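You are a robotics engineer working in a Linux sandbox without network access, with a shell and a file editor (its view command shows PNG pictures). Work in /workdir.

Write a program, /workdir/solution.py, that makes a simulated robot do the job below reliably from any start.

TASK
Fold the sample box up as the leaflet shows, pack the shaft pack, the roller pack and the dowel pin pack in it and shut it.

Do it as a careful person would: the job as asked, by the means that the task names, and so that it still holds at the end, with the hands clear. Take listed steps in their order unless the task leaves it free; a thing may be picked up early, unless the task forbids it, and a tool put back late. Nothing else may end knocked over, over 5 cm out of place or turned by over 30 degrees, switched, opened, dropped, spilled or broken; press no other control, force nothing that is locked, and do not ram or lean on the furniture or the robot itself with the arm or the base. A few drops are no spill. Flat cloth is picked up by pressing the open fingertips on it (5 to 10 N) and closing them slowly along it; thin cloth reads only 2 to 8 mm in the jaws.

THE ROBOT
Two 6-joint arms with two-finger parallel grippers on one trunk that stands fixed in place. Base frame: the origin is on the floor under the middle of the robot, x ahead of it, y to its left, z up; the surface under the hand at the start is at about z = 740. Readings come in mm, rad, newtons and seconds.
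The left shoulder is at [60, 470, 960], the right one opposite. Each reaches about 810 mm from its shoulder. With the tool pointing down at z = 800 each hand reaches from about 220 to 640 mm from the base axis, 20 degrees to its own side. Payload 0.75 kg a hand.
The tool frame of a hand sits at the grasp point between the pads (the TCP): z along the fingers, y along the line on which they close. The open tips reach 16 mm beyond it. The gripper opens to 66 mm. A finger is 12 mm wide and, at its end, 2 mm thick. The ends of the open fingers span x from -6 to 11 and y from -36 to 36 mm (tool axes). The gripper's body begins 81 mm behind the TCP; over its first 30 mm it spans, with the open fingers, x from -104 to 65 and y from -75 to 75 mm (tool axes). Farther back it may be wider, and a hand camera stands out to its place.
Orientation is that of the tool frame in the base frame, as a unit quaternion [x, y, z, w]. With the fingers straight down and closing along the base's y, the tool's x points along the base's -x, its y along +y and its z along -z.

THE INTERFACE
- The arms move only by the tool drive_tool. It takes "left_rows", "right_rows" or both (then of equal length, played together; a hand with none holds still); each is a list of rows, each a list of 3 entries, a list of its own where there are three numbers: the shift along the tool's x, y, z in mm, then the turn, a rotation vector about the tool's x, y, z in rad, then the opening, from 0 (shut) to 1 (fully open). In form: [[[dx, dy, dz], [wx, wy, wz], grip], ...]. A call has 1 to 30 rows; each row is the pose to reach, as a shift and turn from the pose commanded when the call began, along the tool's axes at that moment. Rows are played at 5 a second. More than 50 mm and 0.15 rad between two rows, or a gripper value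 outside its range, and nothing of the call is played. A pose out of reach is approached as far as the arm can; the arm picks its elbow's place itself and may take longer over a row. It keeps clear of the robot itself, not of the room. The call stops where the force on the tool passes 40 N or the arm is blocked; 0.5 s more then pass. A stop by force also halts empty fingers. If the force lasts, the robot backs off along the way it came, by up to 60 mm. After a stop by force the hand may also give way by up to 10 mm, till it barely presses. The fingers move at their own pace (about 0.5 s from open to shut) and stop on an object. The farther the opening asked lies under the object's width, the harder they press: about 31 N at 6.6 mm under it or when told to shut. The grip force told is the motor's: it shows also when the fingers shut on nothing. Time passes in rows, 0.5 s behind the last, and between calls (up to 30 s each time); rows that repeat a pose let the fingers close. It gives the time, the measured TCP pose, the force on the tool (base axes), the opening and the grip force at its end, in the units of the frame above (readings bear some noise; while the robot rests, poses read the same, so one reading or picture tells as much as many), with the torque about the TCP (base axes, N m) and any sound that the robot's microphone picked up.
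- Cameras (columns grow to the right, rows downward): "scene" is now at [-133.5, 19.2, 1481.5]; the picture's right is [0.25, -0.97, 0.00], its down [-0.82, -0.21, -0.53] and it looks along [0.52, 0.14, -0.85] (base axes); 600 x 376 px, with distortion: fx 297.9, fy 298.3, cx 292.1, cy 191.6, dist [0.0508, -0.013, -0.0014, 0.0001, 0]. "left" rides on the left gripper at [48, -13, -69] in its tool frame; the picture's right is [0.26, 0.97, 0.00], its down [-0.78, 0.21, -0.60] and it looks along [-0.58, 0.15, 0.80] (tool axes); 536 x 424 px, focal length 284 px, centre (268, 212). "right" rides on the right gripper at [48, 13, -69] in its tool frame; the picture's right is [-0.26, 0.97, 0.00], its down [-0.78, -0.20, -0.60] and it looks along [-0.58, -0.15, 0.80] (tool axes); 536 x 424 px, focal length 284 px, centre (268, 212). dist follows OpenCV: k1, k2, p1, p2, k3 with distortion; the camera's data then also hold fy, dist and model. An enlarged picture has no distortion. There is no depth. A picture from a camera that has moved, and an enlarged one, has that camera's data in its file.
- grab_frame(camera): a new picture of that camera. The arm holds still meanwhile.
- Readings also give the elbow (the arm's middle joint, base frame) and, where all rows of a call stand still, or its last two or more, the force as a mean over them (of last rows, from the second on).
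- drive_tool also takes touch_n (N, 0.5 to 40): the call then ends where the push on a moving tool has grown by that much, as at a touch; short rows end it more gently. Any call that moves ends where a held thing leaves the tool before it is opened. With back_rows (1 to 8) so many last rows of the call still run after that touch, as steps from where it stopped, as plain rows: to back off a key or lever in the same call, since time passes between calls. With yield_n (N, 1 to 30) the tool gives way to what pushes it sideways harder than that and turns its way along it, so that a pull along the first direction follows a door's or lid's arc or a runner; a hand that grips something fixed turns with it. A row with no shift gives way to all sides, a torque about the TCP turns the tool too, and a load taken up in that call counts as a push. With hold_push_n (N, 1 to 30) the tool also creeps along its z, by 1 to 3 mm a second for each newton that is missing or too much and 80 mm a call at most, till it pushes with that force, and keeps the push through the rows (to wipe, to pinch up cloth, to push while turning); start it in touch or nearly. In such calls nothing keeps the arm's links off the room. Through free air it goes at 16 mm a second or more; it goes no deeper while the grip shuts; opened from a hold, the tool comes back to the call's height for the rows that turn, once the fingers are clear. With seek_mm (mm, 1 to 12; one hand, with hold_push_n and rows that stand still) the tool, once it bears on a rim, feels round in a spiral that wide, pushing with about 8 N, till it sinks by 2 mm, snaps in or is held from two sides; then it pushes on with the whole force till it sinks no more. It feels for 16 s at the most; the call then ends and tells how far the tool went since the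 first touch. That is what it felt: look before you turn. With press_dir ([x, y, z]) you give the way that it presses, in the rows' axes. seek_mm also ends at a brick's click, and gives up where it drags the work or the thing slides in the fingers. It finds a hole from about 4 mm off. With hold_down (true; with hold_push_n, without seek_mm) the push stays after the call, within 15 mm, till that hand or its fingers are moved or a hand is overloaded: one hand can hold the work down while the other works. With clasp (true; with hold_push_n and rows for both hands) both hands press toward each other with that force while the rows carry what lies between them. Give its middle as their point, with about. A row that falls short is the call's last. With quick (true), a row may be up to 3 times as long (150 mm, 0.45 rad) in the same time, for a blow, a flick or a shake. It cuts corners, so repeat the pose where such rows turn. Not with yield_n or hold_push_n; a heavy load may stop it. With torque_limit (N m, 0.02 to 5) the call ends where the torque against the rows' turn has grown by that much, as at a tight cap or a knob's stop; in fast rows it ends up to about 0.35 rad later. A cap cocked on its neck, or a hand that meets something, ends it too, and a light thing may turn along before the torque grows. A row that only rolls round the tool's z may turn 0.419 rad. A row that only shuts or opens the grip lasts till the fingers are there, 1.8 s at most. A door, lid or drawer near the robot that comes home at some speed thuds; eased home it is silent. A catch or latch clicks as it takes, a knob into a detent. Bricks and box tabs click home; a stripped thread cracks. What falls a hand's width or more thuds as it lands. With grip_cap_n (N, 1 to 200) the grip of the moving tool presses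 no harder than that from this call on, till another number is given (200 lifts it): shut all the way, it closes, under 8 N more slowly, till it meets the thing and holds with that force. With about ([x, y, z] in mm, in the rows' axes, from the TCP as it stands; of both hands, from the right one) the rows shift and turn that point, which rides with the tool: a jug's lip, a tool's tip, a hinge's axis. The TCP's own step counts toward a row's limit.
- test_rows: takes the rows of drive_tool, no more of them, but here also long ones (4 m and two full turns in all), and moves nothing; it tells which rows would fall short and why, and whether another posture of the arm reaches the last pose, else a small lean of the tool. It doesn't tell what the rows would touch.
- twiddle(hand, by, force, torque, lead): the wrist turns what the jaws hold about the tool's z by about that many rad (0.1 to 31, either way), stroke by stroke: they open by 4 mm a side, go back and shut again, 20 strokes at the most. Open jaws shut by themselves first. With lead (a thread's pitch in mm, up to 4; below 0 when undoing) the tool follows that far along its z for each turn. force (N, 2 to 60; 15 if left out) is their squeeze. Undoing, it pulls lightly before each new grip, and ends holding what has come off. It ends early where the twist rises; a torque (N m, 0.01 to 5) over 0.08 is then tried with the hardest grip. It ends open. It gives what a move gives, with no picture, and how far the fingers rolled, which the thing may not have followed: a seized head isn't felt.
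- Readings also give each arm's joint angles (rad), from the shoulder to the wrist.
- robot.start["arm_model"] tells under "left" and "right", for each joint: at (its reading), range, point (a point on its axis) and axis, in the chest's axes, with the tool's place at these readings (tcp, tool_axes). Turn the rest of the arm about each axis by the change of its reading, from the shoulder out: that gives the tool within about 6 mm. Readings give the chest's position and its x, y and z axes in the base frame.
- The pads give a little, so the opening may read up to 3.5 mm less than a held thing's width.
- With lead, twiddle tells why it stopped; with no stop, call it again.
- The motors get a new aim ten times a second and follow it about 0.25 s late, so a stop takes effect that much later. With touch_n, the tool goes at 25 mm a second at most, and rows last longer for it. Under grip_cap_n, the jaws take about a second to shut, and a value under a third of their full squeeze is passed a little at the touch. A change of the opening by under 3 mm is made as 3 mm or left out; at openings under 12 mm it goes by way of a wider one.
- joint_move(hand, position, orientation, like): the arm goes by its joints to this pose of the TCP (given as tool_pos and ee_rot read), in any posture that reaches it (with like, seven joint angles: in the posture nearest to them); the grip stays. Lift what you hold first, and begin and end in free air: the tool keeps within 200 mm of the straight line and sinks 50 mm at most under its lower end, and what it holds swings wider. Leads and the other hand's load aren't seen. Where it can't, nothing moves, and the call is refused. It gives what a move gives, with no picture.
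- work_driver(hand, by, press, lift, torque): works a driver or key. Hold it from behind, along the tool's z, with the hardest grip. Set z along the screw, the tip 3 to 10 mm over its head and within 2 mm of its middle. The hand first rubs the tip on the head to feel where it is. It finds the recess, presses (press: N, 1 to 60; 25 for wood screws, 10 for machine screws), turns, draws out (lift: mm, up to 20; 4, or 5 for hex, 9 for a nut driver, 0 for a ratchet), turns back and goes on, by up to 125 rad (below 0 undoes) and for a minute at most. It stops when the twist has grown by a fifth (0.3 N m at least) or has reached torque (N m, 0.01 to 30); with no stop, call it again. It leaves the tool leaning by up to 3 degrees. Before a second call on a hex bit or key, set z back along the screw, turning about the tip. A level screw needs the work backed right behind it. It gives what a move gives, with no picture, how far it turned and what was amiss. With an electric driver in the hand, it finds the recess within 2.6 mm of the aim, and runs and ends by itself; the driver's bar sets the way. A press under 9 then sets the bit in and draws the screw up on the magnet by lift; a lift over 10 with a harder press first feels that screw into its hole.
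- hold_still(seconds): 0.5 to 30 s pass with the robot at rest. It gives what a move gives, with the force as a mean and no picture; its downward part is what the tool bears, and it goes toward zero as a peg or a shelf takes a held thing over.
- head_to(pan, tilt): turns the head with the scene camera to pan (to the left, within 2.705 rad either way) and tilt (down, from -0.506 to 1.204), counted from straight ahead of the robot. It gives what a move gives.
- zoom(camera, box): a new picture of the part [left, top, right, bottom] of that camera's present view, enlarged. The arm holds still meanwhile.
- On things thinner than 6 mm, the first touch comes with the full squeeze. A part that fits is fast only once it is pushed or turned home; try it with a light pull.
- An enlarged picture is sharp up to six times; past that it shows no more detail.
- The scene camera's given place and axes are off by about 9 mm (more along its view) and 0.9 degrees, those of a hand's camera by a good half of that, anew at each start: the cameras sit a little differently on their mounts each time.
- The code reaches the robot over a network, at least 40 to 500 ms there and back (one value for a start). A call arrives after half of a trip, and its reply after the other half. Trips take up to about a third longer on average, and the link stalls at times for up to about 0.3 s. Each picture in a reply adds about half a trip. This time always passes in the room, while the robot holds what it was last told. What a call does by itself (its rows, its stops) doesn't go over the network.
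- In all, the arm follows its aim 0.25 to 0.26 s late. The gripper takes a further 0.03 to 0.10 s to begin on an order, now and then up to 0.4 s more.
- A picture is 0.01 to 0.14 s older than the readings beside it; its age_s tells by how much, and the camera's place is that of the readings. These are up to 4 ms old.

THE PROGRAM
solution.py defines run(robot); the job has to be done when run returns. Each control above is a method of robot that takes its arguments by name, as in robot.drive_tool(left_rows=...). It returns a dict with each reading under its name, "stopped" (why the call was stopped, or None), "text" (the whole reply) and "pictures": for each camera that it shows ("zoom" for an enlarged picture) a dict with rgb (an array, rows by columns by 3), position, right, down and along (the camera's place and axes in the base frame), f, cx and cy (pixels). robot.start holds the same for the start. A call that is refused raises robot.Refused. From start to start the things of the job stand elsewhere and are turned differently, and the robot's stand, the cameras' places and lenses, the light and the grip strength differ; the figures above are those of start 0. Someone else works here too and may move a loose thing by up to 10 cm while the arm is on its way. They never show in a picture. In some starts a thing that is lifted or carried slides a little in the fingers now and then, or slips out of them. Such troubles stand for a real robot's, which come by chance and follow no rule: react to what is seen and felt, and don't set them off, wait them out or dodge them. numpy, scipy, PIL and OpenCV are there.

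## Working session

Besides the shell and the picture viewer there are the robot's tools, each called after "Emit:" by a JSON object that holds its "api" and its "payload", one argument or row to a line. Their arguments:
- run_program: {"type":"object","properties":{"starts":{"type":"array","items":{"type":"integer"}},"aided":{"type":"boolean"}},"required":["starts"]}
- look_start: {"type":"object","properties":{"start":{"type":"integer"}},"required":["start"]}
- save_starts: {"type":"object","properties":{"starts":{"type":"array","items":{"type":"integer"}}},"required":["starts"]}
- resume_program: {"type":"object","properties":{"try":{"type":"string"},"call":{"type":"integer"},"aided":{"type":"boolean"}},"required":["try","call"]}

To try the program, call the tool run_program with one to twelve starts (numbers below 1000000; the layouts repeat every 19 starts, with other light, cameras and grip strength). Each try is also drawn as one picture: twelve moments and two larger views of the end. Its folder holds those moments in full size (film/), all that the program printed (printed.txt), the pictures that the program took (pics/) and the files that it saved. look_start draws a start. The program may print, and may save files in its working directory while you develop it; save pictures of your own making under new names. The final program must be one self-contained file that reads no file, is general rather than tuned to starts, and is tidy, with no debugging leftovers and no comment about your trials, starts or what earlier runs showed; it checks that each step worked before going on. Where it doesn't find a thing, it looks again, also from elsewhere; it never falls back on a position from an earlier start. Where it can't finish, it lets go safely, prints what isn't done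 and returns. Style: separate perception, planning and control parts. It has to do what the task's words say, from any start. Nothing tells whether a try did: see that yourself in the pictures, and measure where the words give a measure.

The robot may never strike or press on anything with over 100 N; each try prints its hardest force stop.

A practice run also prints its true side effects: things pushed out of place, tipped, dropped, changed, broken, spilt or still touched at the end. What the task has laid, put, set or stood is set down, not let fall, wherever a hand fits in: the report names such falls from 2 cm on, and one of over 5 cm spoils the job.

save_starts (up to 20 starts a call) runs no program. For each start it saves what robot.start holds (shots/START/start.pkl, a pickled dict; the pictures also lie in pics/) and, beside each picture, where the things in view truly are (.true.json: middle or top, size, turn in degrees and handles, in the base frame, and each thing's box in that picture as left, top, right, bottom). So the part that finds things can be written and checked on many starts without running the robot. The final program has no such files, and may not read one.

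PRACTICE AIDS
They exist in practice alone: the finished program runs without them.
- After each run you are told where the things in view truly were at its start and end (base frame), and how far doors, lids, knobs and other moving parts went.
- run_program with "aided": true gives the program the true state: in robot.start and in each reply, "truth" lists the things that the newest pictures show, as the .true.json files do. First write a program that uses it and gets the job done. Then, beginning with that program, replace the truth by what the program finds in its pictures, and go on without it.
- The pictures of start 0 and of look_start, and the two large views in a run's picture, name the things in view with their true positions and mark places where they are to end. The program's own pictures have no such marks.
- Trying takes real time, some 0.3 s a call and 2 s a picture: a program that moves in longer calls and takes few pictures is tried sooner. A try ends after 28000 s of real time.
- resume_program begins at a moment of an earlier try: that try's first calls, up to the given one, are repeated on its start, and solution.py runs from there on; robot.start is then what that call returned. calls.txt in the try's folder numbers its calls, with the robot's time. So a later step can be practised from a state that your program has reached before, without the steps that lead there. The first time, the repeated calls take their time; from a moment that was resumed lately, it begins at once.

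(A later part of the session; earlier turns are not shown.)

```bash
cd /workdir && cat src/base.py src/model.py src/control.py
```

```text
import math
import numpy as np
import cv2
from scipy.spatial.transform import Rotation

TABLE = 740.0
TIP, OPEN = 16.0, 66.0
HANDS = ("left", "right")
UP = np.array([0.0, 0.0, 1.0])


def unit(v):
    v = np.asarray(v, float)
    return v / np.linalg.norm(v)


def pose(rotation=None, position=(0, 0, 0)):
    T = np.eye(4)
    if rotation is not None:
        T[:3, :3] = rotation
    T[:3, 3] = position
    return T


def inv(T):
    return pose(T[:3, :3].T, -T[:3, :3].T @ T[:3, 3])


def apply(T, points):
    return np.asarray(points, float) @ T[:3, :3].T + T[:3, 3]


def rot(vector):
    return cv2.Rodrigues(np.asarray(vector, float))[0]


def rotvec(R):
    return Rotation.from_matrix(R).as_rotvec()


def turn(axis, degrees, about=(0, 0, 0)):
    R = rot(unit(axis) * math.radians(degrees))
    about = np.asarray(about, float)
    return pose(R, about - R @ about)


def shift(*vector):
    return pose(None, np.ravel(vector))


def blend(A, B, t):
    R = A[:3, :3] @ rot(t * rotvec(A[:3, :3].T @ B[:3, :3]))
    return pose(R, (1 - t) * A[:3, 3] + t * B[:3, 3])


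def gap(A, B):
    return np.linalg.norm(A[:3, 3] - B[:3, 3]), np.linalg.norm(rotvec(A[:3, :3].T @ B[:3, :3]))


def heading(degrees):
    return np.array([math.cos(math.radians(degrees)), math.sin(math.radians(degrees)), 0.0])


def aim(azimuth, tilt, roll=0.0):
    """Tool axes: fingers lean by tilt from straight down toward azimuth; roll 0 has the camera underneath."""
    d = heading(azimuth)
    s, c = math.sin(math.radians(tilt)), math.cos(math.radians(tilt))
    z, x = d * s - UP * c, -d * c - UP * s
    return np.column_stack([x, np.cross(z, x), z]) @ rot([0, 0, math.radians(roll)])


def tool_at(point, R, tool_point=(0, 0, TIP)):
    return pose(R, np.asarray(point, float) - R @ np.asarray(tool_point, float))


SHOULDER = {"left": np.array([60.0, 470.0, 960.0]), "right": np.array([60.0, -470.0, 960.0])}
UPPER, FORE, WRIST, CRANK = 305.94, 300.0, 199.8, math.atan2(60, 300)
LIMITS = np.array([[-3.054, 3.054], [-1.815, 1.2217], [0.035, 3.106], [-3.054, 3.054], [-1.832, 2.199], [-3.054, 3.054]])
SIDE = {"left": -1.0, "right": 1.0}
X_AXIS, Y_AXIS = np.array([1.0, 0.0, 0.0]), np.array([0.0, 1.0, 0.0])


def joints_for(hand, T):
    """Elbow-up joint angles for a tool pose, or None where the wrist is out of reach."""
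    w = T[:3, 3] - WRIST * T[:3, 2] - SHOULDER[hand]
    r, d = math.hypot(w[0], w[1]), np.linalg.norm(w)
    if not 80 < d < UPPER + FORE - 0.5:
        return None
    waist = math.atan2(w[1], w[0])
    upper = math.atan2(r, w[2]) - math.acos((UPPER ** 2 + d * d - FORE ** 2) / (2 * UPPER * d))
    fore = math.atan2(r, w[2]) + math.acos((FORE ** 2 + d * d - UPPER ** 2) / (2 * FORE * d))
    M = (rot(UP * waist) @ rot(Y_AXIS * fore)).T @ T[:3, :3]
    pitch = math.acos(np.clip(M[2, 2], -1, 1))
    roll, twist = math.atan2(M[1, 2], M[0, 2]), math.atan2(M[2, 1], -M[2, 0])
    if abs(roll) > math.pi / 2 + 0.6:
        roll, pitch, twist = roll - math.copysign(math.pi, roll), -pitch, twist - math.copysign(math.pi, twist)
    s = SIDE[hand]
    return np.array([s * waist, upper - CRANK, fore - upper + CRANK, s * roll, pitch, s * twist])


def forward(hand, q):
    """The tool's pose, and a point and an axis for each joint."""
    s = SIDE[hand]
    R, p, points, axes = np.eye(3), SHOULDER[hand], [], []
    links = ((0, 0, 0), (59.5, 0, 300.0), (0, 0, FORE), (0, 0, 0), (0, 0, 0), (0, 0, WRIST))
    for angle, axis, link in zip(q, (UP * s, Y_AXIS, Y_AXIS, UP * s, Y_AXIS, UP * s), links):
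        points.append(p)
        axes.append(R @ axis)
        R = R @ rot(axis * angle)
        p = p + R @ link
    return pose(R, p), np.array(points), np.array(axes)


def levers(hand, q, tool_point):
    """Joint torques (N m) per newton along x, y and z at a point of the tool."""
    T, points, axes = forward(hand, q)
    return np.cross(axes, apply(T, tool_point) - points) / 1000


def margin(hand, T):
    """Smallest distance of any joint from its end (rad); negative where the pose can't be had."""
    q = joints_for(hand, T)
    if q is None:
        return -1.0
    return float(min((q - LIMITS[:, 0]).min(), (LIMITS[:, 1] - q).min(), q[2] - CRANK - 0.15))


CARD = 3.0
HALF_U, HALF_V, WALL = 96.5, 81.5, 53.0


class Panel:
    """A flat piece of the blank: outline (u, v) with a flag for each cut edge, and its crease."""

    def __init__(self, parent, crease, axis, outline, cut, mirror=(1, 1)):
        m = np.array(mirror, float)
        self.parent, self.outline, self.cut = parent, np.array(outline, float) * m, cut
        self.crease = np.append(np.array(crease, float) * m, CARD / 2)
        self.axis = np.append(np.array(axis, float) * m[::-1], 0.0)
        edges = np.roll(self.outline, -1, 0) - self.outline
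        normals = np.column_stack([edges[:, 1], -edges[:, 0]]) / np.linalg.norm(edges, axis=1)[:, None]
        self.normals = normals * np.sign(normals[0] @ (self.outline[0] - self.outline.mean(0)))
        self.offsets = (self.normals * self.outline).sum(1)


def strip(u0, u1, v0, v1):
    return [(-u0, v0), (u0, v0), (u1, v1), (-u1, v1)]


def make_panels():
    panels = {
        "base": Panel(None, (0, 0), (1, 0), strip(96.5, 96.5, -81.5, 81.5), "...."),
        "front": Panel("base", (0, -81.5), (-1, 0), strip(98, 98, -81.5, -134.5), ".c.c"),
        "top": Panel("front", (0, -134.5), (-1, 0), strip(93.5, 93.5, -134.5, -141.5), ".c.c"),
        "inner": Panel("top", (0, -141.5), (-1, 0), [(-93.4, -141.5), (93.4, -141.5), (91, -192), (71, -192), (35, -192),
                                                    (-35, -192), (-71, -192), (-91, -192)], ".cc.c.cc"),
        "back": Panel("base", (0, 81.5), (1, 0), strip(96.5, 96.5, 81.5, 134.5), ".c.c"),
        "lid": Panel("back", (0, 134.5), (1, 0), strip(92.3, 92.3, 134.5, 287.5), "...."),
        "flap": Panel("lid", (0, 287.5), (1, 0), strip(87, 75.5, 287.5, 332.5), ".ccc"),
    }
    ear = [(99.7, 78.5), (147.6, 78.5), (147.6, 119), (138, 138.2), (99.7, 138.2)]
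    wing = [(92.3, 141.7), (100.7, 143), (109, 148.2), (119.2, 158.6), (137, 190.5), (137, 263.6), (92.3, 280.8)]
    for tag, s in (("R", 1), ("L", -1)):
        panels["side" + tag] = Panel("base", (96.5, 0), (0, -1), [(96.5, -78.5), (149.5, -78.5), (149.5, 78.5), (96.5, 78.5)], ".c..", (s, 1))
        panels["earB" + tag] = Panel("side" + tag, (0, 78.5), (1, 0), ear, ".cccc", (s, 1))
        panels["earF" + tag] = Panel("side" + tag, (0, 78.5), (1, 0), ear, ".cccc", (s, -1))
        panels["wing" + tag] = Panel("lid", (92.3, 0), (0, -1), wing, "cccccc.", (s, 1))
        panels["tab" + tag] = Panel("inner", (0, -192), (-1, 0), [(35.6, -192), (70.6, -192), (69, -195), (37.2, -195)], "..c.", (s, 1))
    return panels


PANELS = make_panels()
SLOTS = [((s * 34.8, v), (s * 71.5, v), (0, n)) for s in (1, -1) for v, n in ((-72.5, -1), (-77.0, 1))] + \
        [((s * u, -73.7), (s * u, -75.8), (s * n, 0)) for s in (1, -1) for u, n in ((34.8, 1), (71.5, -1))]


def fold(angles):
    """Pose of every panel in the box frame for the given crease angles (degrees, 0 is flat)."""
    frames = {}
    for name, p in PANELS.items():
        T = np.eye(4) if p.parent is None else frames[p.parent]
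        frames[name] = T @ turn(p.axis, angles[name], p.crease) if angles.get(name) else T
    return frames


def rim_samples(spacing=5.0):
    """Points along the cut edges: panel names, places (u, v), directions along the edge and outward normals."""
    names, rows = [], []
    lines = [("base", np.array(a), np.array(b), np.array(n, float)) for a, b, n in SLOTS]
    for name, p in PANELS.items():
        lines += [(name, p.outline[i], p.outline[(i + 1) % len(p.outline)], p.normals[i]) for i, c in enumerate(p.cut) if c == "c"]
    for name, a, b, normal in lines:
        count = max(1, round(np.linalg.norm(b - a) / spacing))
        for t in (np.arange(count) + 0.5) / count:
            names.append(name)
            rows.append([a + t * (b - a), unit(b - a), normal])
    rows = np.pad(np.array(rows), ((0, 0), (0, 0), (0, 1)))
    return np.array(names), rows[:, 0], rows[:, 1], rows[:, 2]


RIM_PANEL, RIM_POINT, RIM_ALONG, RIM_OUT = rim_samples()
RIM_INDEX = np.array([list(PANELS).index(n) for n in RIM_PANEL])


def hidden_by_card(eye, points, owners, frames):
    hidden = np.zeros(len(points), bool)
    for name, p in PANELS.items():
        back = inv(frames[name])
        e, q = apply(back, eye), apply(back, points)
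        for level in (0.2, CARD - 0.2):
            t = (level - e[2]) / np.where(np.abs(q[:, 2] - e[2]) < 1e-6, 1e-6, q[:, 2] - e[2])
            hit = e[:2] + t[:, None] * (q[:, :2] - e[:2])
            inside = (hit @ p.normals.T < p.offsets + 0.3).all(1)
            hidden |= inside & (t > 0) & (t < 0.998) & (owners != name)
    return hidden


class Stopped(Exception):
    """A move ended early: a force stop, or a pose out of reach."""


STIFFNESS = np.array([43.0, 265.0, 227.0, 10.4, 37.0, 10.4])


class Step:
    """A point of a path: the tool's pose, the opening (mm) and the force (N) it exerts at a tool point. None keeps what was."""

    def __init__(self, pose=None, width=None, force=None, at=None):
        self.pose, self.width, self.force, self.at = pose, width, force, at

    def after(self, before):
        return Step(*(b if a is None else a for a, b in zip(vars(self).values(), vars(before).values())))

    def toward(self, other, t):
        force, at = ((1 - t) * np.asarray(a, float) + t * np.asarray(b, float) for a, b in ((self.force, other.force), (self.at, other.at)))
        return Step(blend(self.pose, other.pose, t), other.width, force, at)


def joints_near(hand, T, near):
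    """Of the two wrist postures for a pose, the one nearer to the given joint angles."""
    q = joints_for(hand, T)
    if q is None:
        return None
    other = q * [1, 1, 1, 1, -1, 1] - np.array([0, 0, 0, 1, 0, 1]) * np.copysign(math.pi, q)
    return min((q, other), key=lambda c: np.abs(c - near)[3:].sum())


def lag(q, way):
    """How far the joints rest from their command, by friction and weight, after moving this way (-1 to 1 each)."""
    upper, fore = UPPER * math.sin(q[1] + CRANK), FORE * math.sin(q[1] + q[2])
    hand = WRIST * (math.sin(q[1] + q[2]) * math.cos(q[4]) + math.cos(q[1] + q[2]) * math.sin(q[4]) * math.cos(q[3]))
    rising = np.array([-0.07, 0.38, -0.15, -0.30, -0.22, -0.22])
    falling = np.array([0.13, 2.05 + 0.004 * (upper + fore - 500), 0.75 + 0.0035 * (fore + hand - 300), 0.05, 0.25, 0.25])
    return np.radians(rising * (1 + way) + falling * (1 - way)) / 2


class Arm:
    """What is known of one arm: its readings and its last command."""

    def __init__(self, hand):
        self.hand = hand
        self.way, self.trim = np.zeros(6), np.zeros(6)
        self.q = self.read = self.width = self.force = self.command = self.step = self.wanted = self.driven = None

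    def take(self, reply):
        h = self.hand
        self.q = np.delete(np.array(reply[h + "_joint angles"], float), 2)
        self.read = pose(forward(h, self.q)[0][:3, :3], reply[h + "_tool_pos"])
        self.width = reply[h + "_width"]
        self.force = np.array(reply.get(h + "_mean force", reply[h + "_ft_force"]))


class Control:
    """Moves the hands along true poses, making up for joint offsets, friction and the joints' give."""

    def __init__(self, robot, world):
        self.robot, self.world = robot, world
        self.arms = {h: Arm(h) for h in HANDS}
        self.take(robot.start)
        for hand in HANDS:
            self.restart(hand, OPEN)

    def take(self, reply):
        self.reply = reply
        for arm in self.arms.values():
            arm.take(reply)

    def restart(self, hand, width):
        """Takes the measured pose for the commanded one, as the robot does after a stop."""
        arm = self.arms[hand]
        arm.command, arm.wanted, arm.driven, arm.trim = arm.read.copy(), arm.q.copy(), arm.q.copy(), np.zeros(6)
        arm.step = Step(self.tool(hand), width, np.zeros(3), (0, 0, TIP))

    def tool(self, hand):
        arm = self.arms[hand]
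        return self.world.tool(hand, arm.q, arm.read)

    def goal(self, hand):
        return self.arms[hand].step.pose

    def miss(self, hand):
        """How far the fingertips are from where they should be."""
        return apply(self.tool(hand), (0, 0, TIP)) - apply(self.goal(hand), (0, 0, TIP))

    def readings_for(self, hand, T, near=None):
        q = joints_for(hand, T) if near is None else joints_near(hand, T, near)
        if q is None:
            raise Stopped(f"the {hand} hand can't reach {np.round(T[:3, 3])}")
        return q - self.world.joint_error(hand, q)

    def jump(self, hand, T):
        """Goes to a pose by the joints, through free air."""
        arm = self.arms[hand]
        q = self.readings_for(hand, T)
        way = np.clip((q - arm.q) / 0.01, -1, 1)
        C = forward(hand, q - lag(q, way))[0]
        self.take(self.robot.joint_move(hand=hand, position=C[:3, 3].tolist(), like=np.insert(q, 2, 0).tolist(),
                                        orientation=Rotation.from_matrix(C[:3, :3]).as_quat().tolist()))
        arm.command, arm.wanted, arm.driven, arm.way, arm.trim = C, q, q, way, np.zeros(6)
        arm.step = Step(T, force=np.zeros(3)).after(arm.step)

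    def go(self, hand, *path, **options):
        self.play({hand: path}, **options)

    def settle(self, hand, within=2.0, tries=3, level=False):
        """Adds to the command what the joints fall short by, until the fingertips are in place (level: at any height)."""
        arm = self.arms[hand]
        for _ in range(tries):
            miss = self.miss(hand) * (1, 1, not level)
            if np.linalg.norm(miss) < within:
                break
            error = self.readings_for(hand, shift(-miss) @ self.tool(hand) if level else self.goal(hand), arm.q) - arm.q
            sticky = np.array([False, True, True, False, False, False])
            beyond = error * arm.way < 0
            clear = np.abs(error) > np.radians(np.where(sticky & beyond, 0.25, 0.05))
            arm.trim = arm.trim + error * (clear & ~(sticky & beyond))
            arm.way = np.where(clear, np.sign(error), arm.way)
            self.go(hand, Step(), hold=1, trimmed=True)

    def play(self, paths, step=30.0, spin=0.11, hold=0, trimmed=False, **options):
        """Plays paths (poses or Steps) for one hand or both; step and spin are the most that a row moves."""
        rows = self.rows(paths, step, spin, hold, trimmed)
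        for first in range(0, len(next(iter(rows.values()))), 30):
            chunk = {h: r[first:first + 30] for h, r in rows.items()}
            arguments = {}
            for h, part in chunk.items():
                moves = [(inv(self.arms[h].command) @ row["command"], row["step"].width / OPEN) for row in part]
                arguments[h + "_rows"] = [[D[:3, 3].tolist(), rotvec(D[:3, :3]).tolist(), float(g)] for D, g in moves]
            self.take(self.robot.drive_tool(**arguments, **options))
            for h, part in chunk.items():
                vars(self.arms[h]).update(part[-1])
            trouble = self.reply["stopped"] or next((v for k, v in self.reply.items() if "out of reach" in k), None)
            if trouble:
                for h in chunk:
                    self.restart(h, self.arms[h].step.width)
                raise Stopped(trouble)

    def rows(self, paths, step, spin, hold, trimmed):
        now = {h: self.arms[h].step for h in paths}
        dense = {h: [] for h in paths}
        for i in range(max(len(p) for p in paths.values())):
            entries = {h: p[min(i, len(p) - 1)] for h, p in paths.items()}
            then = {h: (e if isinstance(e, Step) else Step(e)).after(now[h]) for h, e in entries.items()}
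            sizes = [(*gap(now[h].pose, then[h].pose), np.linalg.norm(np.subtract(now[h].force, then[h].force))) for h in paths]
            count = max(1, math.ceil(np.max(np.array(sizes) / (step, spin, 5.0)) - 1e-6))
            for h in paths:
                dense[h] += [now[h].toward(then[h], k / count) for k in range(1, count + 1)]
            now = then
        rows = {h: [] for h in paths}
        for h in paths:
            arm = self.arms[h]
            q, last, way = arm.wanted, arm.driven, arm.way
            for k, s in enumerate(dense[h] + dense[h][-1:] * hold):
                q = self.readings_for(h, s.pose, q)
                trim = arm.trim * (1.0 if trimmed else max(0.0, 1 - (k + 1) / min(3, len(dense[h]))))
                driven = q + levers(h, q, s.at) @ s.force / STIFFNESS
                way = np.clip(way + (driven - last) / math.radians(0.08), -1, 1)
                rows[h].append(dict(command=forward(h, driven + trim - lag(q, way))[0], step=s, wanted=q, driven=driven, way=way, trim=trim))
                last = driven
        return rows
```

```bash
cd /workdir && cat src/vision.py src/eyes.py
```

```text
class Camera:
    """A picture with its lens and its pose (camera frame: x right, y down, z along the view)."""

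    def __init__(self, picture):
        self.rgb = picture["rgb"]
        axes = np.column_stack([picture["right"], picture["down"], picture["along"]])
        self.T = pose(Rotation.from_matrix(axes).as_matrix(), picture["position"])
        self.f = np.array([picture["f"], picture.get("fy", picture["f"])])
        self.c = np.array([picture["cx"], picture["cy"]])
        self.dist = picture.get("dist")
        self.size = np.array(self.rgb.shape[1::-1])
        smooth = cv2.GaussianBlur(self.rgb.astype(np.float32), (0, 0), 0.7)
        self.brown = smooth[..., 0] - smooth[..., 2]
        self.blocked = np.zeros(self.rgb.shape[:2], np.uint8)

    def pixels(self, q):
        """Pixels of points given in the camera frame."""
        n = q[..., :2] / np.maximum(q[..., 2:], 1.0)
        if self.dist is not None:
            k1, k2, p1, p2, k3 = self.dist
            x, y = n[..., 0], n[..., 1]
            r2 = np.minimum(x * x + y * y, 2.5)
            g = 1 + k1 * r2 + k2 * r2 ** 2 + k3 * r2 ** 3
            n = np.stack([x * g + 2 * p1 * x * y + p2 * (r2 + 2 * x * x), y * g + p1 * (r2 + 2 * y * y) + 2 * p2 * x * y], -1)
        return n * self.f + self.c - 0.5

    def project(self, points, T=None):
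        return self.pixels(apply(inv(self.T if T is None else T), points))

    def block(self, q, grow):
        """Marks the outline of a convex body (corners in the camera frame) as hiding what lies behind it."""
        q = np.asarray(q, float)
        near = 8.0
        front, rear = q[q[:, 2] >= near], q[q[:, 2] < near]
        if not len(front):
            return
        cuts = [a + (b - a) * (a[2] - near) / (a[2] - b[2]) for a in front for b in rear]
        hull = cv2.convexHull(np.clip(self.pixels(np.vstack([front] + cuts)), -2e4, 2e4).astype(np.int32))
        cv2.fillConvexPoly(self.blocked, hull, 1)
        cv2.polylines(self.blocked, [hull], True, 1, 2 * int(grow) + 1)


def sample(image, px):
    px = np.asarray(px, np.float32)
    return cv2.remap(image, px[..., 0], px[..., 1], cv2.INTER_LINEAR, borderMode=cv2.BORDER_REPLICATE)


def finger_corners(side, opening):
    rings = ((16, -5, 7, 0, 2), (-39, -23, 25, 4, 27), (-56, -30, 31, 6, 30), (-81, -24, 24, 6, 30))
    return np.array([(x, side * (opening / 2 + y), z) for z, x0, x1, y0, y1 in rings for x in (x0, x1) for y in (y0, y1)], float)


def cuboid(x0, x1, y0, y1, z0, z1):
    return np.array([(x, y, z) for x in (x0, x1) for y in (y0, y1) for z in (z0, z1)], float)


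HAND_BODY = [cuboid(-22, 22, -80, 80, -111, -81), cuboid(-30, 30, -28, 28, -215, -111), cuboid(-108, -25, -24, 24, -152, -92),
             cuboid(30, 66, -28, 28, -95, -55)]


def delta(x):
    return pose(rot(x[3:6]), x[:3])


def edge_strength(brown, px, normal, reach, width):
    """How much the card's colour ends at each offset along the normals: rows of values from 0 to 1."""
    offsets = np.arange(-reach - width, reach + width + 0.01, 0.5)
    along = normal[:, ::-1] * [1, -1]
    spots = px[:, None] + offsets[None, :, None] * normal[:, None]
    profile = sum(sample(brown, spots + k * along[:, None]) for k in (-1.5, 0, 1.5)) / 3
    n = int(2 * width)
    total = np.cumsum(np.pad(profile, ((0, 0), (1, 0))), 1)
    means = (total[:, n:] - total[:, :-n]) / n
    inside, outside = means[:, :-n - 1], means[:, n + 1:]
    return offsets[n:-n], np.clip((inside - outside) / (np.abs(inside) + 14), 0, 1) * np.clip(inside / 18, 0, 1)


def visible_rim(cam, T, frames):
    """The rim samples that the camera (at T in the box frame) sees: their indices and places on the flat blank."""
    F = np.array(list(frames.values()))[RIM_INDEX]
    eye = T[:3, 3]
    middle = np.einsum("nij,nj->ni", F[:, :3, :3], RIM_POINT + [0, 0, CARD / 2]) + F[:, :3, 3]
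    view = eye - middle
    facing = (view * F[:, :3, 2]).sum(1) / np.linalg.norm(view, axis=1)
    flat = RIM_POINT + np.outer(facing > 0, [0, 0, CARD])
    points = np.einsum("nij,nj->ni", F[:, :3, :3], flat) + F[:, :3, 3]
    q = apply(inv(T), points)
    px = cam.pixels(q)
    ok = (np.abs(facing) > 0.12) & (q[:, 2] > 25) & (px > 3).all(1) & (px < cam.size - 4).all(1)
    index = np.flatnonzero(ok)
    index = index[cam.blocked[px[index, 1].astype(int), px[index, 0].astype(int)] == 0]
    index = index[~hidden_by_card(eye, points[index], RIM_PANEL[index], frames)]
    return index, flat[index]


def rim_pixels(cam, T, frames, index, flat):
    F = np.array(list(frames.values()))[RIM_INDEX[index]]
    return cam.project(np.einsum("nij,nj->ni", F[:, :3, :3], flat) + F[:, :3, 3], T)


def fit_rim(cam, state, root, scales=(5, 3, 2, 1.3, 1.0, 1.0)):
    """Fits y (prior: zero, covariance root @ root.T) so that the model's rim meets the card's edges in the picture.

    state(y) gives the camera's pose in the box frame and the crease angles."""
    size = len(root)
    unit_steps = np.linalg.norm(root, axis=1) * 0.01
    z = np.zeros(size)
    for scale in (None,) + tuple(scales):
        y = root @ z
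        T, angles = state(y)
        frames = fold(angles)
        index, flat = visible_rim(cam, T, frames)
        if len(index) < 8:
            return None
        px = rim_pixels(cam, T, frames, index, flat)
        along = rim_pixels(cam, T, frames, index, flat + RIM_ALONG[index]) - px
        out = rim_pixels(cam, T, frames, index, flat + RIM_OUT[index]) - px
        length = np.linalg.norm(along, axis=1, keepdims=True) + 1e-9
        normal = along[:, ::-1] * [1, -1] / length
        normal *= np.sign((normal * out).sum(1, keepdims=True))
        share = np.minimum(length[:, 0] * 1.25, 1.0)
        columns = []
        for k, h in enumerate(unit_steps):
            moved, bent = state(y + np.eye(size)[k] * h)
            nudged = rim_pixels(cam, moved, frames if bent == angles else fold(bent), index, flat)
            columns.append(((nudged - px) * normal).sum(1) / h)
        J = np.column_stack(columns) @ root
        if scale is None:
            reach = int(np.clip(2.5 * np.percentile(np.linalg.norm(J, axis=1), 90), 12, 80))
            z = search_rim(J, share, *edge_strength(cam.brown, px, normal, reach, 2.5))
            continue
        offsets, strength = edge_strength(cam.brown, px, normal, math.ceil(3 * scale), 1.5 if scale < 3 else 2.5)
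        step = np.zeros(size)
        for _ in range(5):
            p = strength ** 3 * np.exp(-0.5 * ((offsets - (J @ step)[:, None]) / scale) ** 2)
            mass = p.sum(1)
            target = (p * offsets).sum(1) / (mass + 1e-9)
            hit = share * mass / (mass + 0.02)
            H = J.T @ (J * hit[:, None]) / (2 * scale ** 2) + np.eye(size)
            step = np.linalg.solve(H, J.T @ (hit * target) / (2 * scale ** 2) - z)
        z = z + step
    owners = RIM_PANEL[index]
    return dict(y=root @ z, cov=root @ np.linalg.inv(H) @ root.T, surprise=float(z @ z), score=hit.sum() / share.sum(), count=hit.sum(),
                panels={n: (hit[owners == n].sum(), share[owners == n].sum()) for n in set(owners)})


def search_rim(J, share, offsets, strength):
    """Evolves random guesses (in units of the prior's spread) toward the best overall match."""
    size, rng = J.shape[1], np.random.default_rng(0)
    guesses = np.vstack([np.zeros(size), rng.normal(size=(1500, size))])
    rows = np.arange(len(J))
    for blur in (12, 8, 5, 3, 2):
        kernel = np.exp(-0.5 * (np.arange(-4 * blur, 4 * blur + 1) / (2.0 * blur)) ** 2)
        wide = np.pad(strength, ((0, 0), (4 * blur, 4 * blur)))
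        field = np.max([wide[:, k:k + len(offsets)] * w for k, w in list(enumerate(kernel))[::max(1, blur // 3)]], 0)
        field[:, [0, -1]] = 0
        columns = np.clip(np.round((guesses @ J.T - offsets[0]) * 2).astype(int), 0, len(offsets) - 1)
        merit = np.minimum(field, 0.5)[rows, columns] @ share - 0.25 * (guesses ** 2).sum(1)
        best = guesses[np.argsort(-merit)[:40]]
        width = np.linalg.cholesky(np.linalg.inv(J.T @ J / len(J) / (0.7 * blur) ** 2 * size / 2 + 4 * np.eye(size)))
        guesses = np.vstack([best, best[rng.integers(0, 40, 900) * rng.integers(0, 41, 900) // 40] + rng.normal(size=(900, size)) @ width.T])
    return best[0]


CREASES = [n for n in PANELS if n != "base" and not n.startswith("tab")]


class World:
    """One Kalman filter over the box's pose, its creases, the arms' joint offsets and the cameras' mounts."""

    BOX, SCENE = slice(0, 6), slice(6, 12)
    ARM = {"left": slice(12, 25), "right": slice(25, 38)}
    FOLDS = slice(38, 38 + len(CREASES))

    def __init__(self):
        arm = [0.012, 0.012, 0.012, 0.035, 0.035, 0.045] + [4.0] * 3 + [0.007] * 3 + [0.004]
        spread = [300, 300, 0.1, 2e-4, 2e-4, 1.0] + [7, 7, 10, 0.012, 0.012, 0.012] + arm + arm + [0.05] * len(CREASES)
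        self.x = np.zeros(len(spread))
        self.P = np.diag(np.square(spread))
        self.x[2] = TABLE

    def box(self, x=None):
        x = self.x if x is None else x
        return pose(rot(UP * x[5]) @ rot([x[3], x[4], 0]), x[:3])

    def yaw(self):
        return math.degrees(self.x[5])

    def angles(self, x=None):
        return dict(zip(CREASES, (self.x if x is None else x)[self.FOLDS].tolist()))

    def frame(self, panel):
        return self.box() @ fold(self.angles())[panel]

    def sigma(self, crease):
        k = self.FOLDS.start + CREASES.index(crease)
        return math.sqrt(self.P[k, k])

    def reset(self, k, value, spread):
        self.x[k] = value
        self.P[k, :] = self.P[:, k] = 0
        self.P[k, k] = spread ** 2

    def expect(self, **creases):
        """Sets what is believed of creases that were moved: name=(degrees, spread)."""
        for name, (value, spread) in creases.items():
            self.reset(self.FOLDS.start + CREASES.index(name), value, spread)

    def place(self, T, mm, degrees):
        """Sets what is believed of the box's pose after it may have moved."""
        for k, value, spread in ((0, T[0, 3], mm), (1, T[1, 3], mm), (5, math.atan2(T[1, 0], T[0, 0]), math.radians(degrees))):
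            self.reset(k, value, spread)

    def joint_error(self, hand, q, x=None):
        """What has to be added to the joint readings to get the true angles."""
        p = (self.x if x is None else x)[self.ARM[hand]]
        error = p[:6].copy()
        error[1] += p[12] * (0.75 * math.sin(q[1] + CRANK) + 0.35 * math.sin(q[1] + q[2]) - 0.85)
        return error

    def tool(self, hand, q, read, x=None):
        """True tool pose from the joint angles and the tool pose that were read."""
        return forward(hand, q + self.joint_error(hand, q, x))[0] @ inv(forward(hand, q)[0]) @ read

    def camera(self, cam, x=None):
        x = self.x if x is None else x
        if cam.hand is None:
            return cam.T @ delta(x[self.SCENE])
        return self.tool(cam.hand, cam.q, cam.T, x) @ delta(x[self.ARM[cam.hand]][6:12])

    def see_box(self, cam, least=0.4):
        """Fits the box in a picture and takes the result in, if enough of the rim was found."""
        T0, angles = inv(self.box()) @ self.camera(cam), self.x[self.FOLDS].copy()
        free = np.flatnonzero(np.diag(self.P)[self.FOLDS] > 0.01)

        def observed(x):
            D = inv(T0) @ inv(self.box(x)) @ self.camera(cam, x)
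            return np.r_[D[:3, 3], rotvec(D[:3, :3]), (x[self.FOLDS] - angles)[free]]

        def state(y):
            bent = angles.copy()
            bent[free] += y[6:]
            return T0 @ delta(y), dict(zip(CREASES, bent.tolist()))

        H = self.jacobian(observed)
        noise = [0.5] * 3 + [0.0015] * 3 if cam.hand else [0.3] * 3 + [0.0004] * 3
        S = H @ self.P @ H.T + np.diag(np.square(noise + [0.3] * len(free)))
        fit = fit_rim(cam, state, np.linalg.cholesky(S))
        if fit is None or fit["score"] < least or fit["count"] < 12:
            return None
        K = self.P @ H.T @ np.linalg.inv(S)
        self.x = self.x + K @ fit["y"]
        self.P = self.P - K @ (S - fit["cov"]) @ K.T
        self.P = (self.P + self.P.T) / 2
        return fit

    def jacobian(self, function):
        base = function(self.x)
        return np.column_stack([(function(self.x + step) - base) / 1e-4 for step in np.eye(len(self.x)) * 1e-4])


class Eyes:
    """Takes pictures and hands them to the world's filter."""

    def __init__(self, robot, world, control):
        self.robot, self.world, self.control = robot, world, control

    def picture(self, name, box=None):
        reply = self.robot.zoom(camera=name, box=box) if box else self.robot.grab_frame(camera=name)
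        return self.prepare(name, reply["pictures"]["zoom" if box else name])

    def prepare(self, name, picture):
        cam = Camera(picture)
        cam.hand = None if name == "scene" else name
        cam.q = None if name == "scene" else self.control.arms[name].q.copy()
        to_camera = inv(self.world.camera(cam))
        for hand, arm in self.control.arms.items():
            tool = to_camera @ self.control.tool(hand)
            grow = cam.f[0] * (0.035 if hand == name else 0.012)
            for side in (1, -1):
                cam.block(apply(tool, finger_corners(side, arm.width)), grow)
            if hand != name:
                for body in HAND_BODY:
                    cam.block(apply(tool, body), grow)
                elbow, wrist = forward(hand, arm.q)[1][2:4]
                for a, b in ((SHOULDER[hand], elbow), (elbow, wrist)):
                    cam.block(apply(to_camera, np.vstack([p + cuboid(-32, 32, -32, 32, -32, 32) for p in (a, b)])), grow)
        if name == "scene":
            cam.block(apply(to_camera, cuboid(-60, 142, -600, 600, 890, 915)), 3)
        return cam

    def look(self, name, box=None, tag=''):
        cam = self.picture(name, box)
        W = self.world
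        fit = W.see_box(cam)
        draw_fit(cam, inv(W.box()) @ W.camera(cam), W.angles(), f'fit{self.robot.n:03d}_{name}.png')
        print(f"  #{self.robot.n} {tag} {name}", 'NOFIT' if fit is None else f"s={fit['score']:.2f} n={fit['count']:.0f} z={fit['surprise']:.0f}", np.round(W.x[:2], 1), f'{W.yaw():.1f}',
              ' '.join(f"{k}={v:.0f}" + (f"~{W.sigma(k):.0f}" if W.sigma(k) > 1.5 else '') for k, v in W.angles().items() if abs(v) > 1), '| T', self.robot.tell())
        return fit

    def scene_zoom(self, centre, radius):
        c = self.scene
        x, y = c.project(np.asarray(centre, float))
        s = c.f[0] * radius / apply(inv(c.T), centre)[2]
        s = min(s, 280)
        x, y = np.clip(x, s, 600 - s), np.clip(y, s * 0.627, 376 - s * 0.627)
        return [int(x - s), int(y - s * 0.627), int(x + s), int(y + s * 0.627)]
```

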